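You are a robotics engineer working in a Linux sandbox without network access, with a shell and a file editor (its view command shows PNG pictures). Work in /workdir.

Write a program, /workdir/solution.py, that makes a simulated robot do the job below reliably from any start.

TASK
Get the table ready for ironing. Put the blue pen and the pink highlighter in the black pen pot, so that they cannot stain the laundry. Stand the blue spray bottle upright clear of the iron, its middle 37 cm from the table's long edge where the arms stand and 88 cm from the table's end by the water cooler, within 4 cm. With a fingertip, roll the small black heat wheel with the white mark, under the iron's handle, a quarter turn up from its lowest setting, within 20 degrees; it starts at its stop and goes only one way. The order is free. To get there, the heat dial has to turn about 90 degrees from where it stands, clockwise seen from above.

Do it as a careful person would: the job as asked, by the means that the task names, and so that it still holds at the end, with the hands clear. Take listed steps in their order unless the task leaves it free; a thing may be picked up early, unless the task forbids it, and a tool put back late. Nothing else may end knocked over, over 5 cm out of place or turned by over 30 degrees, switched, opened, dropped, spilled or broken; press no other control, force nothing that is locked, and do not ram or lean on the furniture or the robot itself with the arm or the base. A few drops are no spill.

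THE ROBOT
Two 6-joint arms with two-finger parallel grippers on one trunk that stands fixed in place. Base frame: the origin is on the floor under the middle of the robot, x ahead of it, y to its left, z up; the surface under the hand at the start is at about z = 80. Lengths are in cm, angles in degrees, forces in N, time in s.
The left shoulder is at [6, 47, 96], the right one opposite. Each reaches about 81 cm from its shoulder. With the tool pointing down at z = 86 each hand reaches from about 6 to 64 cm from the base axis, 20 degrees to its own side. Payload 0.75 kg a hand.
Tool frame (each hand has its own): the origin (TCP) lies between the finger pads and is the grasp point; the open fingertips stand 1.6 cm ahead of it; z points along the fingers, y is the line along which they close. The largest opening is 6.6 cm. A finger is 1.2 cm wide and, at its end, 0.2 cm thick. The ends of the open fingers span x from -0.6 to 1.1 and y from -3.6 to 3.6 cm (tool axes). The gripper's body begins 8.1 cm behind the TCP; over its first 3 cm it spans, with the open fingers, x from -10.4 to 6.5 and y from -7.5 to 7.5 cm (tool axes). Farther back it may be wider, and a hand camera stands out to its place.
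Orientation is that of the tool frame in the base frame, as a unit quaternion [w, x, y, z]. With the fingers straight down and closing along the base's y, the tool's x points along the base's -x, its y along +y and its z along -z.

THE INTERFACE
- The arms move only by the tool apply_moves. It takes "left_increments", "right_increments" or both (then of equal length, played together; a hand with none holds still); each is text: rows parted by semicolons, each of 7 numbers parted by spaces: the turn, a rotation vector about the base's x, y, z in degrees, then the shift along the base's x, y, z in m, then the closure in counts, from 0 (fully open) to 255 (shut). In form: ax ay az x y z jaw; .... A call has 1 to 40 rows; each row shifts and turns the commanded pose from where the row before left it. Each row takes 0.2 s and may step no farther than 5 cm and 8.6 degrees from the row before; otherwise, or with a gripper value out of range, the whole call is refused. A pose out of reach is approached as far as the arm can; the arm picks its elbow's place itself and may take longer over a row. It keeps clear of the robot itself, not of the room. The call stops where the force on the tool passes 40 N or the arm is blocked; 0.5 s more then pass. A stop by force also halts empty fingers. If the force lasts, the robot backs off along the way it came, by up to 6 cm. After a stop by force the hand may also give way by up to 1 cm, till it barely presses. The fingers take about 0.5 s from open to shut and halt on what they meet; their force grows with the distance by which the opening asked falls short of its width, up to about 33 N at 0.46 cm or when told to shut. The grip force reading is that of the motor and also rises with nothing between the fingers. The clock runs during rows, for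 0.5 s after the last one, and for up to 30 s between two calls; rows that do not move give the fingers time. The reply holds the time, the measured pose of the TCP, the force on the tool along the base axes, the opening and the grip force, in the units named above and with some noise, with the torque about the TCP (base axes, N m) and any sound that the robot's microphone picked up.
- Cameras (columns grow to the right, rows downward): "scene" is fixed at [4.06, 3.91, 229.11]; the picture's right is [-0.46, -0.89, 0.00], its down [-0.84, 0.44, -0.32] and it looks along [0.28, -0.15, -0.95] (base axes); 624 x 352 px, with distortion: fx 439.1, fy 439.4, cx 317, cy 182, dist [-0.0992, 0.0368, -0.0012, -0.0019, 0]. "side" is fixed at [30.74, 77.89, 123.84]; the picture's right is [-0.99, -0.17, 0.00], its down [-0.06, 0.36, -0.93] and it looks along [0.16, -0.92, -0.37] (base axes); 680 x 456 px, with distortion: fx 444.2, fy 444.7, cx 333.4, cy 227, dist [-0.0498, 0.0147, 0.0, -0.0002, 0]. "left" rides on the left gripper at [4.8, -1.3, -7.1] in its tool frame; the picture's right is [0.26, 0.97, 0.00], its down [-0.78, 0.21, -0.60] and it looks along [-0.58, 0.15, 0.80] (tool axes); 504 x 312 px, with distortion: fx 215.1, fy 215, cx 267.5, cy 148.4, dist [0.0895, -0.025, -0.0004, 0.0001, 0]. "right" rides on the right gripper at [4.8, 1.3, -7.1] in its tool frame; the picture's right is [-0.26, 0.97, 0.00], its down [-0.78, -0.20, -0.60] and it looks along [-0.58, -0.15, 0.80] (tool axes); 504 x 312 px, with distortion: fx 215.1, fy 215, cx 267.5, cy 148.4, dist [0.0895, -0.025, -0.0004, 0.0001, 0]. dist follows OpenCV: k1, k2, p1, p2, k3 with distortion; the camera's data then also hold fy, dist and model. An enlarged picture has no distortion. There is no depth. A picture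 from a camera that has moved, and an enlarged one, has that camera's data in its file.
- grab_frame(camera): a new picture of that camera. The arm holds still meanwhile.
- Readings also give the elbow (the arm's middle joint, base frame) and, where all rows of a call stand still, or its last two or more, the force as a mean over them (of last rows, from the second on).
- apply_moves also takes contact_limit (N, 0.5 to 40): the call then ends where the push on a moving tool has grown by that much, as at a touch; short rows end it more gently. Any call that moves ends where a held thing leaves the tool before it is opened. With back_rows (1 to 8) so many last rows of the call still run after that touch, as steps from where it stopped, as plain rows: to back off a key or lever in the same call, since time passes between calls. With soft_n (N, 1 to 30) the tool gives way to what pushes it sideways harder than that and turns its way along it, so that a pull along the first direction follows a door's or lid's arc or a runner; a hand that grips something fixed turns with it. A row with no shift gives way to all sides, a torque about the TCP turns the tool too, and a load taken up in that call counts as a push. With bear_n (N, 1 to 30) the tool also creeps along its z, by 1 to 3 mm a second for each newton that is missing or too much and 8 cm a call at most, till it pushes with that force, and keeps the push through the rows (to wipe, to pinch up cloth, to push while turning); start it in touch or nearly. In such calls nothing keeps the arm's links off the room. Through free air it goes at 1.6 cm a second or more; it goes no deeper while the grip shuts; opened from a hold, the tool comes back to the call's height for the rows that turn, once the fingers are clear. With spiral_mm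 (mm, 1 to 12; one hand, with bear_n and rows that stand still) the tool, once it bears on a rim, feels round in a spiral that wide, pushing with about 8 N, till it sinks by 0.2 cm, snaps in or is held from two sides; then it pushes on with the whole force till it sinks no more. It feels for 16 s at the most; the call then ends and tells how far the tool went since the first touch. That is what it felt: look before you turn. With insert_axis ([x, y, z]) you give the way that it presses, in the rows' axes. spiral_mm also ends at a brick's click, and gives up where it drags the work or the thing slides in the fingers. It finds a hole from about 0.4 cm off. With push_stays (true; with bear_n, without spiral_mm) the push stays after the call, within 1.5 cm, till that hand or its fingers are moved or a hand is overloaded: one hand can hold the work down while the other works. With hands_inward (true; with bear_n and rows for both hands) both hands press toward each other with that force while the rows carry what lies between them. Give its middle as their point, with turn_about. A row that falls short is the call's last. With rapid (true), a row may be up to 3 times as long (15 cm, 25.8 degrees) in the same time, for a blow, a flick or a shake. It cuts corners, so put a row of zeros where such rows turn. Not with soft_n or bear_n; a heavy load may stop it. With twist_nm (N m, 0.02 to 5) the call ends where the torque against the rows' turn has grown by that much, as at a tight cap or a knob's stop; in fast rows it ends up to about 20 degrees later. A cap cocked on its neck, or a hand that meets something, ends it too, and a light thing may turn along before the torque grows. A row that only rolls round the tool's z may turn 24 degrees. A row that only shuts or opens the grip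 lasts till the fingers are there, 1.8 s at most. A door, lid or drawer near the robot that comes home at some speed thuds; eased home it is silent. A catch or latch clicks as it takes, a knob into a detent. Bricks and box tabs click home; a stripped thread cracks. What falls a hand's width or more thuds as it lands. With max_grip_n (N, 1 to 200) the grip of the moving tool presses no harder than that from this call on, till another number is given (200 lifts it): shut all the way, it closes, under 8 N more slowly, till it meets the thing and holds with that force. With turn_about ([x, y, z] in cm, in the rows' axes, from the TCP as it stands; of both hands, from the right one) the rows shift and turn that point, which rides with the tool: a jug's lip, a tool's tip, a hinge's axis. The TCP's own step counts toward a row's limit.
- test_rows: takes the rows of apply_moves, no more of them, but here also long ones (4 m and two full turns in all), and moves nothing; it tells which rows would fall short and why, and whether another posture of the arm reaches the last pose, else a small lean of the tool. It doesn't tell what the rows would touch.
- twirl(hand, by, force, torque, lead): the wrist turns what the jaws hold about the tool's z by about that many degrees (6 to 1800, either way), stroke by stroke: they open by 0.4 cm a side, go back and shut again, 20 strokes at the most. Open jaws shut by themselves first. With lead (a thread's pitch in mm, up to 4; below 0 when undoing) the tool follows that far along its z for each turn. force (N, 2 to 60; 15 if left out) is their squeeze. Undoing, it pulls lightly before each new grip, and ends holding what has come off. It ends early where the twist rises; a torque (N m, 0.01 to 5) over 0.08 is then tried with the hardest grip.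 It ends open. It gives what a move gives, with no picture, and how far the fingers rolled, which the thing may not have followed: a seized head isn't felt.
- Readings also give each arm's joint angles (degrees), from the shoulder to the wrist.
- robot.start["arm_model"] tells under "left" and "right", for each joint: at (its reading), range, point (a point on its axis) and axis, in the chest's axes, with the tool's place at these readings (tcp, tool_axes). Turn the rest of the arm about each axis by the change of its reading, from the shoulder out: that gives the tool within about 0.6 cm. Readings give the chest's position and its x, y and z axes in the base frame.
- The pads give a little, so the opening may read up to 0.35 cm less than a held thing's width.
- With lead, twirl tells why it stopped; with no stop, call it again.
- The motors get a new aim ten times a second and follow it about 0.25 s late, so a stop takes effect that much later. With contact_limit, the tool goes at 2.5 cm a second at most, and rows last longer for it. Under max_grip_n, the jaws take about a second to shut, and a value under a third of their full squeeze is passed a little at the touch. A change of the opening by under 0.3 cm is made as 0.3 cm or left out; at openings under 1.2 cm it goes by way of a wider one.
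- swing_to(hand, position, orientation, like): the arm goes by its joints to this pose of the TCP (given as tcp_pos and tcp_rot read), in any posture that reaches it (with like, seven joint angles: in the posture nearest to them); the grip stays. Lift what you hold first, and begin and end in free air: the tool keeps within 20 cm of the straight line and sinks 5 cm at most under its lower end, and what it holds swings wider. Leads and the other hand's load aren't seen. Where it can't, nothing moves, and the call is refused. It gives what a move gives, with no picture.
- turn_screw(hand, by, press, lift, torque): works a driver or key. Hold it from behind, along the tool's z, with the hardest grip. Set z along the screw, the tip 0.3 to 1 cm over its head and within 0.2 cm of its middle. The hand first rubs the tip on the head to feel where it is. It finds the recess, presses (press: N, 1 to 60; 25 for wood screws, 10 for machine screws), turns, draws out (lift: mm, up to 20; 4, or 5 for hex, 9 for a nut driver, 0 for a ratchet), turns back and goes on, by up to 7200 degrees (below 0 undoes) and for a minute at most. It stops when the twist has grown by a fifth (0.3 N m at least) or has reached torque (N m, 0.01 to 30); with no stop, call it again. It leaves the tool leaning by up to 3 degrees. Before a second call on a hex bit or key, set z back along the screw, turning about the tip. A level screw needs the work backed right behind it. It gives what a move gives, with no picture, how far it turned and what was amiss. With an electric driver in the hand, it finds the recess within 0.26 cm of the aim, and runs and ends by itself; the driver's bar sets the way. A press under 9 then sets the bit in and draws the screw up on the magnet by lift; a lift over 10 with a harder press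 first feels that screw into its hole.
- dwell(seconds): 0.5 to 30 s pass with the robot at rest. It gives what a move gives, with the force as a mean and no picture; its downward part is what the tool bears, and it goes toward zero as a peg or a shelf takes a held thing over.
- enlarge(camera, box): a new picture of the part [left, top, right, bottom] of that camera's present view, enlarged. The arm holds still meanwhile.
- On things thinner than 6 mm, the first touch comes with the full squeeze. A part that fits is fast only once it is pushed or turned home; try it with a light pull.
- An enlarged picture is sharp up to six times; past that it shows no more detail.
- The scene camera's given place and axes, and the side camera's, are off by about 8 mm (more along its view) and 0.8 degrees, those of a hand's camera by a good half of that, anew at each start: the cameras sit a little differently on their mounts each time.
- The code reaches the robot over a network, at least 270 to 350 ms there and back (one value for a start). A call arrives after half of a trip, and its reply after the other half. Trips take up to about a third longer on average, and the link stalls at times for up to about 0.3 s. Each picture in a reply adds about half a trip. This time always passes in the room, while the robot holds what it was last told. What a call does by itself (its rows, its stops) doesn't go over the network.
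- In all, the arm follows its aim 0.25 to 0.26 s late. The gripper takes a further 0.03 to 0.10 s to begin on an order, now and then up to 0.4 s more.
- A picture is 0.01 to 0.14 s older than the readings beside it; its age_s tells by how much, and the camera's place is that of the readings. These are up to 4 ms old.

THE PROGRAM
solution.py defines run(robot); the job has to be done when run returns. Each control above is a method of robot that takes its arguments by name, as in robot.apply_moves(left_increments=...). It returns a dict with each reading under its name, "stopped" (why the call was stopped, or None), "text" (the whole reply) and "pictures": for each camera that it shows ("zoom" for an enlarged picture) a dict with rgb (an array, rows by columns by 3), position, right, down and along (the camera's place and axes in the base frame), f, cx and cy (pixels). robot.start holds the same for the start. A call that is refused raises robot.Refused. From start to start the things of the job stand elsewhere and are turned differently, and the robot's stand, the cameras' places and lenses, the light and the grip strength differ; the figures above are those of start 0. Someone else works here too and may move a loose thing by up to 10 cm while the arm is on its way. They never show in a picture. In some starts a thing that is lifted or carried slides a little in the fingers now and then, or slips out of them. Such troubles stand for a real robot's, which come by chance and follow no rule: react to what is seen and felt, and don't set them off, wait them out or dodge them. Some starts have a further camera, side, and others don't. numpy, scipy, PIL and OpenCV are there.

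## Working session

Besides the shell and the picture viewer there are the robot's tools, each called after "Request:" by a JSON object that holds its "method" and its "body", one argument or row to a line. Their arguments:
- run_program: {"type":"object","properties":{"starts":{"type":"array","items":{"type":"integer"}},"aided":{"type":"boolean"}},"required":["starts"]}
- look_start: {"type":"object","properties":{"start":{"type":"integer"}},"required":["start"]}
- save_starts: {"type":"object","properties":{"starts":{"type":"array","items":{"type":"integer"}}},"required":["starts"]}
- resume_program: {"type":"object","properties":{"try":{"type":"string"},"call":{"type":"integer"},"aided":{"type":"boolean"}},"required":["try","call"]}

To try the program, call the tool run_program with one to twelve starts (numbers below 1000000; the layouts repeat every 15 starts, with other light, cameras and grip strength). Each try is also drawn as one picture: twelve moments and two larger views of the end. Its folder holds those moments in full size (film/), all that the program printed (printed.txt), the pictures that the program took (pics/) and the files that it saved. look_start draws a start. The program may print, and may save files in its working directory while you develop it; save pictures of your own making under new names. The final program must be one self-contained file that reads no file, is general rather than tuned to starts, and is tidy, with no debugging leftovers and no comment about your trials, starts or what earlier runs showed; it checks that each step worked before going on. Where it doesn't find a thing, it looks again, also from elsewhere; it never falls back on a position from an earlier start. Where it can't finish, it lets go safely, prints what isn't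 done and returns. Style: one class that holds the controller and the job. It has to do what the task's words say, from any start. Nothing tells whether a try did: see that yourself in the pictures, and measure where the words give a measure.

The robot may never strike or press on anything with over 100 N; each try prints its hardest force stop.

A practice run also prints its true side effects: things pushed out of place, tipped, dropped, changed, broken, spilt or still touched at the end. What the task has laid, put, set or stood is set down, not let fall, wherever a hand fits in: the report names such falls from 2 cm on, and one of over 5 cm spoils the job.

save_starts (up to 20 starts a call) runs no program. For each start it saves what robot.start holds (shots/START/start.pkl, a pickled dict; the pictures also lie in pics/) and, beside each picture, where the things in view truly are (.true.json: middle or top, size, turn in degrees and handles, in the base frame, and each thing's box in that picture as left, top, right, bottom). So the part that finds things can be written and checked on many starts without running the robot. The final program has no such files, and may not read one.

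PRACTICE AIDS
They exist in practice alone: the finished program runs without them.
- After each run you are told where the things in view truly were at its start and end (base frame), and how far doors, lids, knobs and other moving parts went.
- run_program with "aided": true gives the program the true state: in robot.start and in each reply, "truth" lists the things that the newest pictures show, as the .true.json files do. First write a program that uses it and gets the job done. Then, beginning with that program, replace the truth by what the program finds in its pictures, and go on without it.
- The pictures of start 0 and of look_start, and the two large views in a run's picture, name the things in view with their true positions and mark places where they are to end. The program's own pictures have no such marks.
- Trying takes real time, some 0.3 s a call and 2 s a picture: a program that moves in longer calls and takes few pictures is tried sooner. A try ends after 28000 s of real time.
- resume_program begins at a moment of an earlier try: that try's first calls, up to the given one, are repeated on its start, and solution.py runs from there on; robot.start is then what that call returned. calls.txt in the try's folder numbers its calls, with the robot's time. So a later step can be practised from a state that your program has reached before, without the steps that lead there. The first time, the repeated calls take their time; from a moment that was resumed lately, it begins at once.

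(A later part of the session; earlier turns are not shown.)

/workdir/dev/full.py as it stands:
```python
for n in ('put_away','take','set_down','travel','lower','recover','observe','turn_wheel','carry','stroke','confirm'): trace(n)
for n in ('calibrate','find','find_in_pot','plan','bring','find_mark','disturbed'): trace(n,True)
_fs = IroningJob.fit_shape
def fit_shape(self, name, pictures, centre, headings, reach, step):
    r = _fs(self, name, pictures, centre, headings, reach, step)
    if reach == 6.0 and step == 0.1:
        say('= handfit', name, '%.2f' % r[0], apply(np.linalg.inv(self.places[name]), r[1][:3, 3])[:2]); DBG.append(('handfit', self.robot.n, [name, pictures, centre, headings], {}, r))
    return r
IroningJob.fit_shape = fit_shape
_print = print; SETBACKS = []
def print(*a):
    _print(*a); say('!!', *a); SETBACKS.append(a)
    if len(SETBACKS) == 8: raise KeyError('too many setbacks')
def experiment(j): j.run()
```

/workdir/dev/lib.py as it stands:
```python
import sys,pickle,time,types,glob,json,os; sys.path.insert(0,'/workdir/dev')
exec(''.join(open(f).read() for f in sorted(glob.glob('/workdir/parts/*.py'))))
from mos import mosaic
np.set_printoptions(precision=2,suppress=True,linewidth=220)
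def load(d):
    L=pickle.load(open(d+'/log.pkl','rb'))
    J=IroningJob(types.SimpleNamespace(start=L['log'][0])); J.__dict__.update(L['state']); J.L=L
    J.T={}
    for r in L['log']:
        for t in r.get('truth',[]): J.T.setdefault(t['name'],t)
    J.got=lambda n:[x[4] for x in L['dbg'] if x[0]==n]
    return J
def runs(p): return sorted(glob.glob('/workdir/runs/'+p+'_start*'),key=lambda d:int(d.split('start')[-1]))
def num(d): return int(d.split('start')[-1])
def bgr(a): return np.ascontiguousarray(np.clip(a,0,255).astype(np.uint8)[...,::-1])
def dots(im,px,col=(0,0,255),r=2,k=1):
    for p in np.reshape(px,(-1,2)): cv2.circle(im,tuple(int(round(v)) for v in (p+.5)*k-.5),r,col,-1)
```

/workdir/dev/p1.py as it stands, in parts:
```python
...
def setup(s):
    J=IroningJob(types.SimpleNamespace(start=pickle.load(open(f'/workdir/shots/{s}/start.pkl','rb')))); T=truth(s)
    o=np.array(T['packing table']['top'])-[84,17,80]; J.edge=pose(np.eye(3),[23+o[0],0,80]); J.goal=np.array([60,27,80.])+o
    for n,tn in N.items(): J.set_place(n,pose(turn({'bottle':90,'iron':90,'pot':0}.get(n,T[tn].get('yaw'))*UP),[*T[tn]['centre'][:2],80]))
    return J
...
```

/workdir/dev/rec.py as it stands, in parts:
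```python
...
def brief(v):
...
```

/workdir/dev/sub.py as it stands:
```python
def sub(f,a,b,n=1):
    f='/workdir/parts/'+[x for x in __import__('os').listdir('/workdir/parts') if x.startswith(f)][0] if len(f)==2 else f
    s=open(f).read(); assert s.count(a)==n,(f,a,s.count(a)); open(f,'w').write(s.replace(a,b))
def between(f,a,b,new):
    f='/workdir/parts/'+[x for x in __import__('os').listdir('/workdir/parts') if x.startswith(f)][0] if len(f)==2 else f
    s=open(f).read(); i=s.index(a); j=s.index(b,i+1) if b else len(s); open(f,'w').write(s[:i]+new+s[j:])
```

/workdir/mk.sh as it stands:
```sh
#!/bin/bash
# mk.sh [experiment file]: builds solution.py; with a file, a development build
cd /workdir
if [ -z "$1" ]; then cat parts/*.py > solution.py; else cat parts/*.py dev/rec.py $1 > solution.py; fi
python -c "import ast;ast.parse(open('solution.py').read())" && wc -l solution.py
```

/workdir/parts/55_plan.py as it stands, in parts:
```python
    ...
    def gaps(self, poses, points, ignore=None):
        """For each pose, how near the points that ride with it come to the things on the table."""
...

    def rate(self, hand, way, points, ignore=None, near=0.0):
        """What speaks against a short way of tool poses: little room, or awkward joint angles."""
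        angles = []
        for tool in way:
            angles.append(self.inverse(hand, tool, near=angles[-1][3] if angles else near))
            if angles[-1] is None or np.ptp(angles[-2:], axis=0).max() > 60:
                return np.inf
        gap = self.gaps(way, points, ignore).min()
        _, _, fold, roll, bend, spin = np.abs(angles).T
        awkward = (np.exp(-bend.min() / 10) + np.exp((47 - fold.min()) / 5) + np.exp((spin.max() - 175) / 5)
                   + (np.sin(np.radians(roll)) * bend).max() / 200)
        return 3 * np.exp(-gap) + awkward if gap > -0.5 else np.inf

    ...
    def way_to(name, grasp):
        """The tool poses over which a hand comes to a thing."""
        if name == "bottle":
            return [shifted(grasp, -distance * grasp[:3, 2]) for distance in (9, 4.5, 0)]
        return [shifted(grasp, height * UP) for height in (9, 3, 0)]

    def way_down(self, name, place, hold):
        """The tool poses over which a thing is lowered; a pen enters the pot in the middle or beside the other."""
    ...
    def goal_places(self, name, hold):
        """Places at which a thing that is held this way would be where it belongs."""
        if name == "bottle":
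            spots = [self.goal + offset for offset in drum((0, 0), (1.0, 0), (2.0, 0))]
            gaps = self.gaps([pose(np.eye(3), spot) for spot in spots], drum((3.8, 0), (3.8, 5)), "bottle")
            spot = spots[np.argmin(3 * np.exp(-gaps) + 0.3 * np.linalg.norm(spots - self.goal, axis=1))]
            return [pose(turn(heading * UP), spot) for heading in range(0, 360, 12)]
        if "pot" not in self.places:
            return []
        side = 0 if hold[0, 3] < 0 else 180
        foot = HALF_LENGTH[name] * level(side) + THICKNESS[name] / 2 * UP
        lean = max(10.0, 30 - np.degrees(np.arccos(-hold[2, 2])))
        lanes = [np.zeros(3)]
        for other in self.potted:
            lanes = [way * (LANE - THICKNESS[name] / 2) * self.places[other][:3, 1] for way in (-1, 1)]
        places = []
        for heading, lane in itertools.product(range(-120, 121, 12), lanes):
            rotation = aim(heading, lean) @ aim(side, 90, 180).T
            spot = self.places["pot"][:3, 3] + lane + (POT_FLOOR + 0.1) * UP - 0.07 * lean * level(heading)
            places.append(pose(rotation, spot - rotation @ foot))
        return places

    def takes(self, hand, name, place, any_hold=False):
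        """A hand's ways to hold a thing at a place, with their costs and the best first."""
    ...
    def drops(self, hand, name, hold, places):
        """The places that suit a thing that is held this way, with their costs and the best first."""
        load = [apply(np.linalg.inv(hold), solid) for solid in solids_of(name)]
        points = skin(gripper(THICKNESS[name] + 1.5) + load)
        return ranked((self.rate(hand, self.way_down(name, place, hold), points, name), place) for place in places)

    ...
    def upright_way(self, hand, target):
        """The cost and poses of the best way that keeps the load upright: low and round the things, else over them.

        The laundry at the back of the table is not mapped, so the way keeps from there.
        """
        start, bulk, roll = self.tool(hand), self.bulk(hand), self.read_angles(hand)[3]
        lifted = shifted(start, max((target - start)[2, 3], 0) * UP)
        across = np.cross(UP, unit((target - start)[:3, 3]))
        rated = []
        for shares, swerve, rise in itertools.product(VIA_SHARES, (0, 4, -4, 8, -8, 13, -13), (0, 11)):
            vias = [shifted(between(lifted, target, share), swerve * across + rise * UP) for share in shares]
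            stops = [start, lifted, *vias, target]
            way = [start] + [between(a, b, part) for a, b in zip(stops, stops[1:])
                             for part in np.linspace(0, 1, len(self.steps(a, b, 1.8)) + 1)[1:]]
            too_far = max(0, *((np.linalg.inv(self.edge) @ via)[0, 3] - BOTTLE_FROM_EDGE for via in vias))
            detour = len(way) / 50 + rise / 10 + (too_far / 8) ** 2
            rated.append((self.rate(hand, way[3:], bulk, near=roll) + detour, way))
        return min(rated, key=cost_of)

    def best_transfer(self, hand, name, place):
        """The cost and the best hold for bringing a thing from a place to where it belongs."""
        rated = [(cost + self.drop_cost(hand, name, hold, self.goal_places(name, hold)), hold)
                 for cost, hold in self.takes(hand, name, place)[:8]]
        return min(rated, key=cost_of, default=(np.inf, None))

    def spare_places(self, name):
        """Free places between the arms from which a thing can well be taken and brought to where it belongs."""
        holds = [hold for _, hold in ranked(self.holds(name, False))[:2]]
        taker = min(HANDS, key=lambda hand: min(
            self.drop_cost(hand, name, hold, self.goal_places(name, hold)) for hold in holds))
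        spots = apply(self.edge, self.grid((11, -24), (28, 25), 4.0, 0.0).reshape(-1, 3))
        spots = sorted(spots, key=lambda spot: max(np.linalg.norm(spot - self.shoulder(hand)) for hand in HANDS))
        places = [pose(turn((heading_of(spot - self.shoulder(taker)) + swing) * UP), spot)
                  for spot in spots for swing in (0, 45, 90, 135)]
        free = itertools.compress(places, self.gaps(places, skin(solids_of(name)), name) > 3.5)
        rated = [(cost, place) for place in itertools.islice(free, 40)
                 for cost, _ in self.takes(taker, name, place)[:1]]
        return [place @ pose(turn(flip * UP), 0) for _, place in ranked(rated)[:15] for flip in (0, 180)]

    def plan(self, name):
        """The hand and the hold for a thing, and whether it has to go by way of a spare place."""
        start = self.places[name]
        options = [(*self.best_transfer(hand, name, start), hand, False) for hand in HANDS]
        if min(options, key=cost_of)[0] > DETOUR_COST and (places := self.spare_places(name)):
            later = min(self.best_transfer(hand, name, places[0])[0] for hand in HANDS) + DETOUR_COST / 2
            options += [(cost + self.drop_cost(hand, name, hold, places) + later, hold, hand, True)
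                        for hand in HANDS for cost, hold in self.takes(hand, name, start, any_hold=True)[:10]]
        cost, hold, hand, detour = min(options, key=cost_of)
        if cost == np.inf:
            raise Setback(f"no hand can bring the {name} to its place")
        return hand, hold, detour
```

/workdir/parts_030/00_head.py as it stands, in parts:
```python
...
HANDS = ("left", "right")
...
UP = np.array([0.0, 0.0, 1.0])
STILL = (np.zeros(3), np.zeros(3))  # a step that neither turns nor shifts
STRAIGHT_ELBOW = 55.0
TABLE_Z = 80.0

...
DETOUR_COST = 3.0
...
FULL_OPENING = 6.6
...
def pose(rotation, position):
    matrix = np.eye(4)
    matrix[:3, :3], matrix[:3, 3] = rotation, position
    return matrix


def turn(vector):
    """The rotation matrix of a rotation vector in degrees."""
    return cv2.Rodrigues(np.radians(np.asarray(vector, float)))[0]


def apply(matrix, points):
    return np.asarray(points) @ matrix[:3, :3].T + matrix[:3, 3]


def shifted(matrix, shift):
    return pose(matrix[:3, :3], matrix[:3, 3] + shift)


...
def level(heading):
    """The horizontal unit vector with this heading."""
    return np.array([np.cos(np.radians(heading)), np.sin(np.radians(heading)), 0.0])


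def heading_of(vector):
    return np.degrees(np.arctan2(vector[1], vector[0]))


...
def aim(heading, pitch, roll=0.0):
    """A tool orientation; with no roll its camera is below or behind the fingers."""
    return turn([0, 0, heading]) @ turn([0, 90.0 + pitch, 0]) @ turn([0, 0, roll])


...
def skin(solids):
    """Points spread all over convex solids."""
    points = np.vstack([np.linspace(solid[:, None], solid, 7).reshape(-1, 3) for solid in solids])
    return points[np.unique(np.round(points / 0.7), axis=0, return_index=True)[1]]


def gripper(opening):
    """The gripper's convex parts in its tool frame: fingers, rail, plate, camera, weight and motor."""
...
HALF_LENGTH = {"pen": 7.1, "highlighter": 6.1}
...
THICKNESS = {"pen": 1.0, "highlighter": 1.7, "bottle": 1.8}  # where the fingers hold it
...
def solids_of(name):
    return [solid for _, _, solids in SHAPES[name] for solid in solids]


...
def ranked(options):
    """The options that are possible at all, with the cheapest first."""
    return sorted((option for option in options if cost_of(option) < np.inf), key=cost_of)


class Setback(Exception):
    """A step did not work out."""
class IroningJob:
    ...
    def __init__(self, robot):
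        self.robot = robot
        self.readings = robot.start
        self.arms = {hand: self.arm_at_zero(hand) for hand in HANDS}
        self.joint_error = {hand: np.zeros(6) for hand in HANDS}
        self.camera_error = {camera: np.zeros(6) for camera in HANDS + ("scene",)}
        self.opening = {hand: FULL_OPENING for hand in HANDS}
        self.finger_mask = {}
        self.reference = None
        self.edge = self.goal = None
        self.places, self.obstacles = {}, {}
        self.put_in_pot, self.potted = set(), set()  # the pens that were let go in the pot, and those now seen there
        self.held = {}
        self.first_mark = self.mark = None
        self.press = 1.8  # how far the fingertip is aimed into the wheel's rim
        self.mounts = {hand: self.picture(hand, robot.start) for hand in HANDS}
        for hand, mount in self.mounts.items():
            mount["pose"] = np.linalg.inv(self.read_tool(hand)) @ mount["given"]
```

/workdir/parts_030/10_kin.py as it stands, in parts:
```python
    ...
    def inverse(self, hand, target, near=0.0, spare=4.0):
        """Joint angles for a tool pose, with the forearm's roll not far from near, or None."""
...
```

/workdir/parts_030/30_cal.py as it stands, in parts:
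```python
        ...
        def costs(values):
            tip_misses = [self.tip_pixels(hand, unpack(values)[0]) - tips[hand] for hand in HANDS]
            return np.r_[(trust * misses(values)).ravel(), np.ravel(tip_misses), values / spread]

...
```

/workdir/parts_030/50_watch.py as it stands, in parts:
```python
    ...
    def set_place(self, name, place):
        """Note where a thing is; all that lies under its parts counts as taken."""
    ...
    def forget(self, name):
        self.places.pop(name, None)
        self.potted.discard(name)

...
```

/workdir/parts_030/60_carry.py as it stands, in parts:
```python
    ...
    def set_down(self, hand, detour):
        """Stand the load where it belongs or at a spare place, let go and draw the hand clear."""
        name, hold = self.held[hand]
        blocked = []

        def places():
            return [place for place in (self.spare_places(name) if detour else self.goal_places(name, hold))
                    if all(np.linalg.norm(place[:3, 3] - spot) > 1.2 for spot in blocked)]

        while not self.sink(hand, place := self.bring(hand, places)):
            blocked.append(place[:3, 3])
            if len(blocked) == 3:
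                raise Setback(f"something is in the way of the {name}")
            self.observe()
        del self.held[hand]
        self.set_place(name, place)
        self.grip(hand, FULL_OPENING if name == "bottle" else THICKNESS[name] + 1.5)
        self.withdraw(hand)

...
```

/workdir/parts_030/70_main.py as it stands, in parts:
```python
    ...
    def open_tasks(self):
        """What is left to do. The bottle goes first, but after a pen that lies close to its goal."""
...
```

View /workdir/runs/031_start111/film.png

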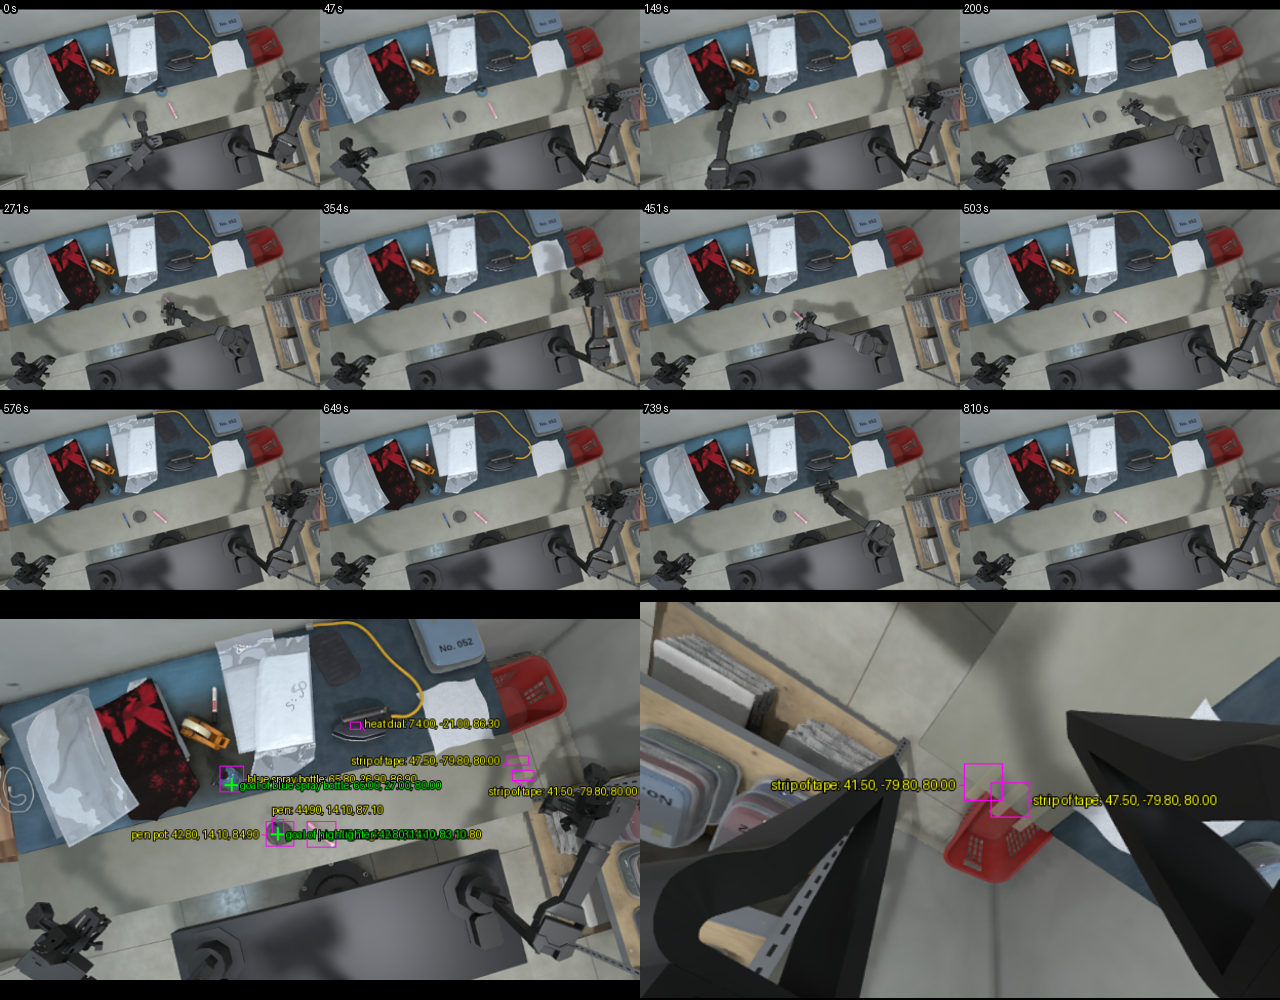

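```bash
cd /workdir; export OMP_NUM_THREADS=1 OPENBLAS_NUM_THREADS=1; cat > dev/k4.py <<'EOF'
exec(open('/workdir/dev/p1.py').read().split("if __name__")[0])
J=setup(6); J.set_place('bottle',pose(turn(140*UP),J.goal)); n='highlighter'
for P in (J.places[n],pose(turn(35*UP),[39.1,.4,80]),pose(turn(215*UP),[39.1,.4,80]),pose(turn(75*UP),[39.1,-7.7,80])):
    J.set_place(n,P); print('at',P[:3,3],heading_of(P[:3,0]))
    for h in HANDS:
        for c,hold in J.takes(h,n,P)[:3]:
            d=J.drops(h,n,hold,J.goal_places(n,hold))
            print('  ',h,'take %.2f'%c,brief(hold),[J.inverse(h,w).round() for w in J.way_to(n,P@hold)[::2]],'drop',d and ('%.2f'%d[0][0],J.inverse(h,J.way_down(n,d[0][1],hold)[0]).round()))
for P in J.spare_places(n)[::2]:
    print(P[:3,3],'%.0f'%heading_of(P[:3,0]),['%.2f'%J.best_transfer(h,n,P)[0] for h in HANDS])
EOF
python dev/k4.py
```

```text
at [41.6 -9.4 80. ] 13.0
   right take 0.11 <-4.62 0.00 1.62 h0 p70.0 r180> [array([  55.,   19.,   96.,  -17.,   51., -129.]), array([  55.,   29.,  101.,  -22.,   37., -122.])] drop ('3.63', array([59., 44., 45.,  2., 31., -3.]))
   right take 0.22 <-4.33 0.00 1.64 h0 p80.0 r180> [array([  52.,   24.,   87.,   -7.,   61., -138.]), array([  52.,   32.,   93.,   -9.,   48., -136.])] drop ('18.64', array([59., 51., 33.,  2., 36., -2.]))
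   right take 0.33 <-4.90 0.00 1.56 h0 p60.0 r180> [array([  58.,   17.,  104.,  -32.,   42., -114.]), array([ 58.,  27., 108., -44.,  31., -99.])] drop []
at [39.1  0.4 80. ] 35.0
   left take 13.68 <-4.33 0.00 1.64 h0 p80.0 r180> [array([ 62.,  54.,  34., -10.,  94., -83.]), array([ 62.,  57.,  46., -10.,  79., -81.])] drop ('2.34', array([ 53.,   7., 105., -70.,  37.,  88.]))
   left take 28.23 <-4.62 0.00 1.62 h0 p70.0 r180> [array([ 66.,  56.,  30., -20.,  97., -81.]), array([ 66.,  59.,  42., -20.,  83., -76.])] drop ('1.86', array([ 55.,   5., 107., -69.,  39.,  89.]))
   left take 83.83 <-4.90 0.00 1.56 h0 p60.0 r180> [array([ 69.,  61.,  25., -30., 101., -80.]), array([ 69.,  63.,  37., -29.,  88., -73.])] drop ('1.17', array([ 52.,   6., 100., -47.,  43.,  67.]))
   right take 0.08 <-4.62 0.00 1.62 h0 p70.0 r180> [array([  60.,   27.,   83.,  -11.,   52., -150.]), array([  60.,   35.,   88.,  -13.,   39., -146.])] drop ('3.63', array([59., 44., 45.,  2., 31., -3.]))
   right take 0.23 <-4.33 0.00 1.64 h0 p80.0 r180> [array([  58.,   33.,   71.,   -4.,   66., -156.]), array([  58.,   40.,   77.,   -5.,   53., -154.])] drop ('18.64', array([59., 51., 33.,  2., 36., -2.]))
   right take 0.32 <-4.90 0.00 1.56 h0 p60.0 r180> [array([  62.,   23.,   93.,  -21.,   38., -139.]), array([  62.,   32.,   98.,  -31.,   26., -128.])] drop []
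at [39.1  0.4 80. ] -145.0
   left take 13.68 <4.33 -0.00 1.64 h180 p80.0 r180> [array([ 62.,  54.,  34., -10.,  94., -83.]), array([ 62.,  57.,  46., -10.,  79., -81.])] drop ('2.34', array([ 53.,   7., 105., -70.,  37.,  88.]))
   left take 28.23 <4.62 -0.00 1.62 h180 p70.0 r180> [array([ 66.,  56.,  30., -20.,  97., -81.]), array([ 66.,  59.,  42., -20.,  83., -76.])] drop ('1.86', array([ 55.,   5., 107., -69.,  39.,  89.]))
   left take 83.83 <4.90 -0.00 1.56 h180 p60.0 r180> [array([ 69.,  61.,  25., -30., 101., -80.]), array([ 69.,  63.,  37., -29.,  88., -73.])] drop ('1.17', array([ 52.,   6., 100., -47.,  43.,  67.]))
   right take 0.08 <4.62 -0.00 1.62 h180 p70.0 r180> [array([  60.,   27.,   83.,  -11.,   52., -150.]), array([  60.,   35.,   88.,  -13.,   39., -146.])] drop ('3.63', array([59., 44., 45.,  2., 31., -3.]))
   right take 0.23 <4.33 -0.00 1.64 h180 p80.0 r180> [array([  58.,   33.,   71.,   -4.,   66., -156.]), array([  58.,   40.,   77.,   -5.,   53., -154.])] drop ('18.64', array([59., 51., 33.,  2., 36., -2.]))
   right take 0.32 <4.90 -0.00 1.56 h180 p60.0 r180> [array([  62.,   23.,   93.,  -21.,   38., -139.]), array([  62.,   32.,   98.,  -31.,   26., -128.])] drop []
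at [39.1 -7.7 80. ] 75.0
   left take 442.29 <4.33 -0.00 1.64 h180 p80.0 r180> [array([ 53.,  62.,  17.,   8.,  95., 129.]), array([ 53.,  61.,  37.,   8.,  76., 127.])] drop ('2.34', array([ 53.,   7., 105., -70.,  37.,  88.]))
   right take 0.10 <-4.62 0.00 1.62 h0 p70.0 r180> [array([ 43.,  17., 100.,  14.,  47., 140.]), array([ 43.,  27., 105.,  19.,  33., 133.])] drop ('3.63', array([59., 44., 45.,  2., 31., -3.]))
   right take 0.22 <-4.33 0.00 1.64 h0 p80.0 r180> [array([ 46.,  22.,  90.,   6.,  59., 148.]), array([ 46.,  30.,  96.,   7.,  45., 146.])] drop ('18.64', array([59., 51., 33.,  2., 36., -2.]))
   right take 0.35 <-4.90 0.00 1.56 h0 p60.0 r180> [array([ 40.,  14., 108.,  29.,  36., 125.]), array([ 40.,  25., 112.,  44.,  24., 107.])] drop []
[39.  0. 80.] -10 ['1.50', '3.85']
[39.  4. 80.] -8 ['1.52', '6.22']
[39. -4. 80.] -12 ['1.51', '3.77']
[43.  0. 80.] -7 ['1.54', '4.10']
[43. -4. 80.] -9 ['1.55', '3.77']
[39. -8. 80.] -14 ['1.65', '3.76']
[47.  0. 80.] -4 ['1.81', '5.26']
[43.  4. 80.] -4 ['1.86', '17.01']
[47. -4. 80.] -6 ['2.05', '3.81']
[51.  0. 80.] -1 ['2.21', '19.45']
[43. -8. 80.] -11 ['3.00', '3.76']
[47.  4. 80.] -1 ['4.44', 'inf']
[51.  0. 80.] 89 ['12.03', '7.87']
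[39.  0. 80.] 35 ['27.87', '3.71']
```

```bash
cd /workdir; export OMP_NUM_THREADS=1 OPENBLAS_NUM_THREADS=1; grep -n "self.rate(\|goal_places\|spare_places\|drop_cost\|self.drops(" parts/*.py | cut -c1-170; cat parts/65_wheel.py
```

```text
parts/55_plan.py:83:    def goal_places(self, name, hold):
parts/55_plan.py:111:            rated.append((cost + self.rate(hand, way, fingers, name), hold))
parts/55_plan.py:118:        return ranked((self.rate(hand, self.way_down(name, place, hold), points, name), place) for place in places)
parts/55_plan.py:120:    def drop_cost(self, hand, name, hold, places):
parts/55_plan.py:121:        return min(map(cost_of, self.drops(hand, name, hold, places)), default=np.inf)
parts/55_plan.py:139:            rated.append((self.rate(hand, way[3:], bulk, near=roll) + detour, way))
parts/55_plan.py:144:        rated = [(cost + self.drop_cost(hand, name, hold, self.goal_places(name, hold)), hold)
parts/55_plan.py:148:    def spare_places(self, name):
parts/55_plan.py:152:            self.drop_cost(hand, name, hold, self.goal_places(name, hold)) for hold in holds))
parts/55_plan.py:166:        if min(options, key=cost_of)[0] > DETOUR_COST and (places := self.spare_places(name)):
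parts/55_plan.py:168:            options += [(cost + self.drop_cost(hand, name, hold, places) + later, hold, hand, True)
parts/60_carry.py:64:            if not (drops := self.drops(hand, name, hold, places())):
parts/60_carry.py:93:            return [place for place in (self.spare_places(name) if detour else self.goal_places(name, hold))
parts/65_wheel.py:26:            options.append((self.rate(hand, way, skin(gripper(FULL_OPENING)), "iron") + abs(skew) / 10, hand, heading))

    # --------------------------------------------------------- the heat wheel

    def wheel_centre(self):
        return self.places["iron"][:3, 3] + WHEEL_HEIGHT * UP

    def wheel_turn(self):
        """How far the wheel has turned on the iron since its mark was first seen."""
        if self.first_mark is None:
            return 0.0
        return wrap(heading_of(self.places["iron"][:3, 0]) + self.first_mark - self.mark)

    @staticmethod
    def beside_wheel(centre, heading, back):
        """The tool's pose with its left fingertip beside the wheel's rim, or drawn back from there."""
        rotation, outward = aim(heading, WHEEL_PITCH, 180), level(heading + 90)
        tip = centre + (WHEEL_RADIUS + 0.25 + min(back / 4, 1.5)) * outward - 1.1 * level(heading) - 0.7 * UP
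        return pose(rotation, tip - FULL_OPENING / 2 * outward - rotation @ LOW_CORNER - back * rotation[:, 2])

    def plan_wheel(self):
        """The hand and its heading for reaching in under the iron's handle from the side."""
        options, centre, iron = [], self.wheel_centre(), self.places["iron"]
        for hand, skew in itertools.product(HANDS, (0, -6, 6, -12)):
            heading = heading_of(iron[:3, 1] * np.sign(iron[:3, 1] @ (centre - self.shoulder(hand)))) + skew
            way = [self.beside_wheel(centre, heading, back) for back in (14, 7, 0)]
            options.append((self.rate(hand, way, skin(gripper(FULL_OPENING)), "iron") + abs(skew) / 10, hand, heading))
        cost, hand, heading = min(options, key=cost_of)
        if cost == np.inf:
            raise Setback("no hand can reach the heat wheel")
        return hand, heading

    def read_wheel(self, hand, centre):
        """Note the mark's heading as a hand's camera sees it; gives the wheel's middle."""
        iron = heading_of(self.places["iron"][:3, 0])
        found = self.find_mark(self.look(hand), centre, iron - self.wheel_turn())
        if found is None:
            raise Setback("the heat wheel's mark is not seen")
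        centre, self.mark = found
        if self.first_mark is None:
            self.first_mark = wrap(self.mark - iron)
        return centre

    def stroke(self, hand, centre, heading, angle, press):
        """Lay a fingertip against the wheel's rim, roll the wheel clockwise by an angle and draw back."""
        forward, outward = level(heading), level(heading + 90)
        start, clear = (self.beside_wheel(centre, heading, back) for back in (0, 6))
        self.move(hand, clear, 1.0)
        self.creep(hand, start)
        self.push(hand, press * (0.25 * forward - outward))
        end, aimed = self.tool(hand)[:3, 3] @ forward + np.radians(angle) * WHEEL_RADIUS, 0.0
        while (rest := end - self.tool(hand)[:3, 3] @ forward) > 0.15 and aimed < 3.0:
            self.push(hand, (rest + 0.1) * forward)
            aimed += rest + 0.1
        self.push(hand, (press + 1.2) * (outward - 0.4 * forward))
        self.creep(hand, clear)

    def turn_wheel(self):
        """Roll the wheel stroke by stroke: harder where it doesn't follow, and softer where the iron gives way."""
        if "iron" not in self.places:
            raise Setback("the iron is not found")
        hand, heading = self.plan_wheel()
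        centre = self.wheel_centre()
        self.opening[hand] = FULL_OPENING
        self.travel(hand, self.beside_wheel(centre, heading, 14))
        if self.disturbed(centre, "iron"):
            raise Setback("something has been moved")
        self.move(hand, self.beside_wheel(centre, heading, 6), 1.0)
        centre, overshoot = self.read_wheel(hand, centre), 0.0
        for _ in range(7):
            before, last_centre = self.wheel_turn(), centre
            if WHEEL_TURN - before < SHORTEST_STROKE:
                break
            angle = np.clip(WHEEL_TURN - before - overshoot - 2, SHORTEST_STROKE, LONGEST_STROKE)
            self.stroke(hand, centre, heading, angle, self.press)
            centre = self.read_wheel(hand, centre)
            overshoot = np.clip(self.wheel_turn() - before - angle, 0, 12)
            if np.linalg.norm(centre - last_centre) > 0.5:
                self.press *= 0.7
            elif self.wheel_turn() - before < angle / 3:
                self.press = min(self.press + 0.3, 2.4)
        self.move(hand, self.beside_wheel(centre, heading, 14), 2.0)
```

```bash
cd /workdir; export OMP_NUM_THREADS=1 OPENBLAS_NUM_THREADS=1; python - <<'EOF'
exec(open('/workdir/dev/sub.py').read())
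sub('55','''    def rate(self, hand, way, points, ignore=None, near=0.0):
        """What speaks against a short way of tool poses: little room, or awkward joint angles."""
''','''    def rate(self, hand, name, way, points, near=0.0):
        """What speaks against a way of tool poses for the work on a thing: little room, or awkward joint angles."""
''')
sub('55',"gap = self.gaps(way, points, ignore).min()","gap = self.gaps(way, points, name).min()")
sub('55','''        awkward = (np.exp(-bend.min() / 10) + np.exp((47 - fold.min()) / 5) + np.exp((spin.max() - 175) / 5)
''','''        stretch = (LOADED_ELBOW if name == "bottle" else STRETCHED_ELBOW) - fold.min()
        awkward = (np.exp(-bend.min() / 10) + np.exp(stretch / 5) + np.exp((spin.max() - 175) / 5)
''')
sub('00',"STRAIGHT_ELBOW = 55.0\n","""STRAIGHT_ELBOW = 55.0  # with less fold than this, friction may read as a push
STRETCHED_ELBOW, LOADED_ELBOW = 42.0, 47.0  # the least fold that suits the arm, and the arm with the bottle
""")
sub('55','''"""Places at which a thing that is held this way would be where it belongs."""''','''"""Places at which a thing that is held this way would be where it belongs, with nothing more to pay."""''')
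sub('55',"return [pose(turn(heading * UP), spot) for heading in range(0, 360, 12)]","return [(0.0, pose(turn(heading * UP), spot)) for heading in range(0, 360, 12)]")
sub('55',"places.append(pose(rotation, spot - rotation @ foot))","places.append((0.0, pose(rotation, spot - rotation @ foot)))")
sub('55',"self.rate(hand, way, fingers, name)","self.rate(hand, name, way, fingers)")
sub('55','''"""The places that suit a thing that is held this way, with their costs and the best first."""''','''"""Those of the rated places that suit a thing that is held this way, with their costs and the best first."""''')
sub('55',"        return ranked((self.rate(hand, self.way_down(name, place, hold), points, name), place) for place in places)\n",
"""        return ranked((cost + self.rate(hand, name, self.way_down(name, place, hold), points), place)
                      for cost, place in places)
""")
sub('55','self.rate(hand, way[3:], bulk, near=roll)','self.rate(hand, "bottle", way[3:], bulk, near=roll)')
sub('55','"""The cost and poses of the best way that keeps the load upright: low and round the things, else over them.','"""The cost and poses of the best way that keeps the bottle upright: low and round the things, else over them.')
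sub('55','''"""Free places between the arms from which a thing can well be taken and brought to where it belongs."""''','''"""Free places between the arms, each with the cost of taking a thing from there to where it belongs."""''')
sub('55',"return [place @ pose(turn(flip * UP), 0) for _, place in ranked(rated)[:15] for flip in (0, 180)]","return [(cost, place @ pose(turn(flip * UP), 0)) for cost, place in ranked(rated)[:15] for flip in (0, 180)]")
between('55','    def plan(self, name):',None,'''    def detours(self, name, start):
        """The best ways to bring a thing to where it belongs by way of a spare place, with their whole costs."""
        places = self.spare_places(name)
        firsts = ranked((take + drop, hold, hand, place) for hand in HANDS
                        for take, hold in self.takes(hand, name, start, any_hold=True)[:10]
                        for drop, place in self.drops(hand, name, hold, places)[:1])
        extra = DETOUR_COST * (0.4 + 3 * self.set_aside[name])
        return [(cost + extra + min(self.best_transfer(taker, name, place)[0] for taker in HANDS), hold, hand, True)
                for cost, hold, hand, place in firsts[:2]]

    def plan(self, name):
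        """The hand and the hold for a thing, and whether it has to go by way of a spare place."""
        start = self.places[name]
        options = [(*self.best_transfer(hand, name, start), hand, False) for hand in HANDS]
        if min(map(cost_of, options)) > DETOUR_COST:
            options += self.detours(name, start)
        cost, hold, hand, detour = min(options, key=cost_of)
        if cost == np.inf:
            raise Setback(f"no hand can bring the {name} to its place")
        return hand, hold, detour
''')
sub('00',"        self.held = {}\n","        self.held = {}\n        self.set_aside = Counter()  # how often each thing was put at a spare place\n")
sub('60','''            return [place for place in (self.spare_places(name) if detour else self.goal_places(name, hold))
                    if all(np.linalg.norm(place[:3, 3] - spot) > 1.2 for spot in blocked)]
''','''            rated = self.spare_places(name) if detour else self.goal_places(name, hold)
            return [(cost, place) for cost, place in rated
                    if all(np.linalg.norm(place[:3, 3] - spot) > 1.2 for spot in blocked)]
''')
sub('60',"        del self.held[hand]\n        self.set_place(name, place)\n","        del self.held[hand]\n        self.set_place(name, place)\n        self.set_aside[name] += detour\n")
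sub('65','''            options.append((self.rate(hand, way, skin(gripper(FULL_OPENING)), "iron") + abs(skew) / 10, hand, heading))''','''            options.append((self.rate(hand, "iron", way, skin(gripper(FULL_OPENING))) + abs(skew) / 10, hand, heading))''')
EOF
./mk.sh dev/full.py; awk 'length>120{print FILENAME": "FNR}' parts/*.py
cat > dev/k5.py <<'EOF'
# whole-job planning on every layout, also with moved things: legs per thing
exec(open('/workdir/dev/p1.py').read().split("if __name__")[0])
from multiprocessing import Pool
def free(J,n,P):
    if P[0,3]<J.edge[0,3]+6: return False
    old=J.places[n]; J.forget(n)
    pts=skin(solids_of(n)); ok=J.gaps([P],pts,n)[0]>1.0 and ('pot' not in J.places or np.linalg.norm(apply(P,pts)[:,:2]-J.places['pot'][:2,3],axis=1).min()>4.5)
    if n=='pot': ok=ok and np.linalg.norm(P[:3,3]-J.goal)>9
    J.set_place(n,old); return ok
def job(a):
    s,seed=a; rng=np.random.default_rng(seed); J=setup(s); out=[]; note=''
    if seed>=15:
        n=rng.choice(['pot','pot','pen','highlighter','bottle'])
        for _ in range(50):
            P=J.places[n]; P=pose(turn(rng.uniform(-20,20)*UP)@P[:3,:3],P[:3,3]+rng.uniform(5,10)*level(rng.uniform(0,360)))
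            if free(J,n,P): J.set_place(n,P); note='%s->%s'%(n,P[:2,3].round()); break
    for n in [t for t in J.open_tasks() if t!='wheel']:
        legs=''
        for leg in range(5):
            t=time.process_time()
            try: h,hold,det=J.plan(n)
            except Setback: legs+='X'; break
            t=time.process_time()-t
            G=J.places[n]@hold; f=min(J.inverse(h,w)[2] for w in J.way_to(n,G)+[shifted(G,4.5*UP)])
            hold=pose(turn(rng.normal(0,1,3))@hold[:3,:3],hold[:3,3]+rng.normal(0,.15,3)); old=J.places[n]; J.forget(n)
            d=J.drops(h,n,hold,J.spare_places(n) if det else J.goal_places(n,hold))
            if not d: legs+='N'; J.set_place(n,old); break
            P=d[0][1]; f2=min(J.inverse(h,w)[2] for w in J.way_down(n,P,hold)); legs+='%s%d/%d%s '%(h[0],f,f2,'(%.0fs)'%t if t>8 else '')
            if n!='bottle' and not det:
                J.potted.add(n); hd=heading_of((P@hold)[:3,2]); R=aim(hd,-53-90); P=pose(R,J.places['pot'][:3,3]-2.9*level(hd)+.9*UP+HALF_LENGTH[n]*R[:,0]-THICKNESS[n]/2*R[:,2])
            elif det: P=pose(turn(rng.normal(0,3)*UP)@P[:3,:3],P[:3,3]+np.r_[rng.normal(0,.4,2),0]); J.set_aside[n]+=1
            J.set_place(n,P)
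            if not det: break
        out.append((n[:3],legs))
    return s,note,out
if __name__=='__main__':
    cv2.setNumThreads(1); a,b=map(int,sys.argv[1:3]); C=Counter()
    with Pool(2) as P:
        for s,note,out in P.imap(job,[(i%15,i) for i in range(a,b)]):
            for n,l in out: C[n,l.count('/'),'X' in l or 'N' in l]+=1
            if b<=15 or any(l.count('/')>2 or 'X' in l or 'N' in l or min(map(int,re.findall(r'[lr/](\d+)',l)),default=99)<40 for n,l in out): print(s,note,out,flush=True)
    print(sorted(C.items()))
EOF
sed -i '2i import re' dev/k5.py; time python dev/k5.py 0 15
```

```text
1440 solution.py
0  [('bot', 'l63/109 '), ('hig', 'r69/76 l67/100 '), ('pen', 'l86/100 ')]
1  [('bot', 'r71/86(9s) l75/74 '), ('hig', 'r142/75 '), ('pen', 'l113/70 ')]
2  [('bot', 'l58/101 '), ('hig', 'r76/54 '), ('pen', 'l102/96 ')]
3  [('bot', 'l63/104 '), ('hig', 'r89/79 l78/97 '), ('pen', 'l99/109 ')]
4  [('bot', 'l57/94 '), ('hig', 'r124/54 '), ('pen', 'l134/94 ')]
5  [('bot', 'r58/85(9s) l68/67 '), ('hig', 'r53/54 '), ('pen', 'l74/76 ')]
6  [('bot', 'l52/95 '), ('hig', 'r96/42 '), ('pen', 'l120/100 ')]
7  [('bot', 'r71/94(9s) l60/75 '), ('hig', 'r57/80 '), ('pen', 'l109/69 ')]
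8  [('pen', 'l112/107 '), ('bot', 'l58/96 '), ('hig', 'r72/58 ')]
9  [('bot', 'l52/96 '), ('hig', 'r74/59 '), ('pen', 'l74/75 ')]
10  [('bot', 'l62/105 '), ('hig', 'r56/69 '), ('pen', 'l112/72 ')]
11  [('bot', 'l55/105 '), ('hig', 'r91/49 '), ('pen', 'l107/91 ')]
12  [('bot', 'l64/100 '), ('hig', 'r85/77 l66/106 '), ('pen', 'l103/105 ')]
13  [('bot', 'l52/89 '), ('hig', 'r101/50 '), ('pen', 'l93/103 ')]
14  [('bot', 'l58/99 '), ('hig', 'r103/81 l77/93 '), ('pen', 'l93/82 ')]
[(('bot', 1, False), 12), (('bot', 2, False), 3), (('hig', 1, False), 11), (('hig', 2, False), 4), (('pen', 1, False), 15)]
real	0m46.960s
user	1m28.962s
sys	0m0.393s
```

```bash
cd /workdir; export OMP_NUM_THREADS=1 OPENBLAS_NUM_THREADS=1; time timeout 570 python dev/k5.py 15 165
```

```text
6 bottle->[63.  1.] [('bot', 'l24/96 '), ('hig', 'r96/42 '), ('pen', 'l120/94 ')]
6 bottle->[63. -0.] [('bot', 'l30/92 '), ('hig', 'r96/44 '), ('pen', 'l120/103 ')]
0 pot->[39. 16.] [('bot', 'l63/110 '), ('hig', 'r74/39 '), ('pen', 'l86/105 ')]
9 bottle->[63. -5.] [('bot', 'l36/92 '), ('hig', 'r74/62 '), ('pen', 'l74/83 ')]
[(('bot', 1, False), 116), (('bot', 2, False), 34), (('hig', 1, False), 108), (('hig', 2, False), 42), (('pen', 1, False), 147), (('pen', 2, False), 3)]
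real	8m7.665s
user	16m0.831s
sys	0m1.597s
```

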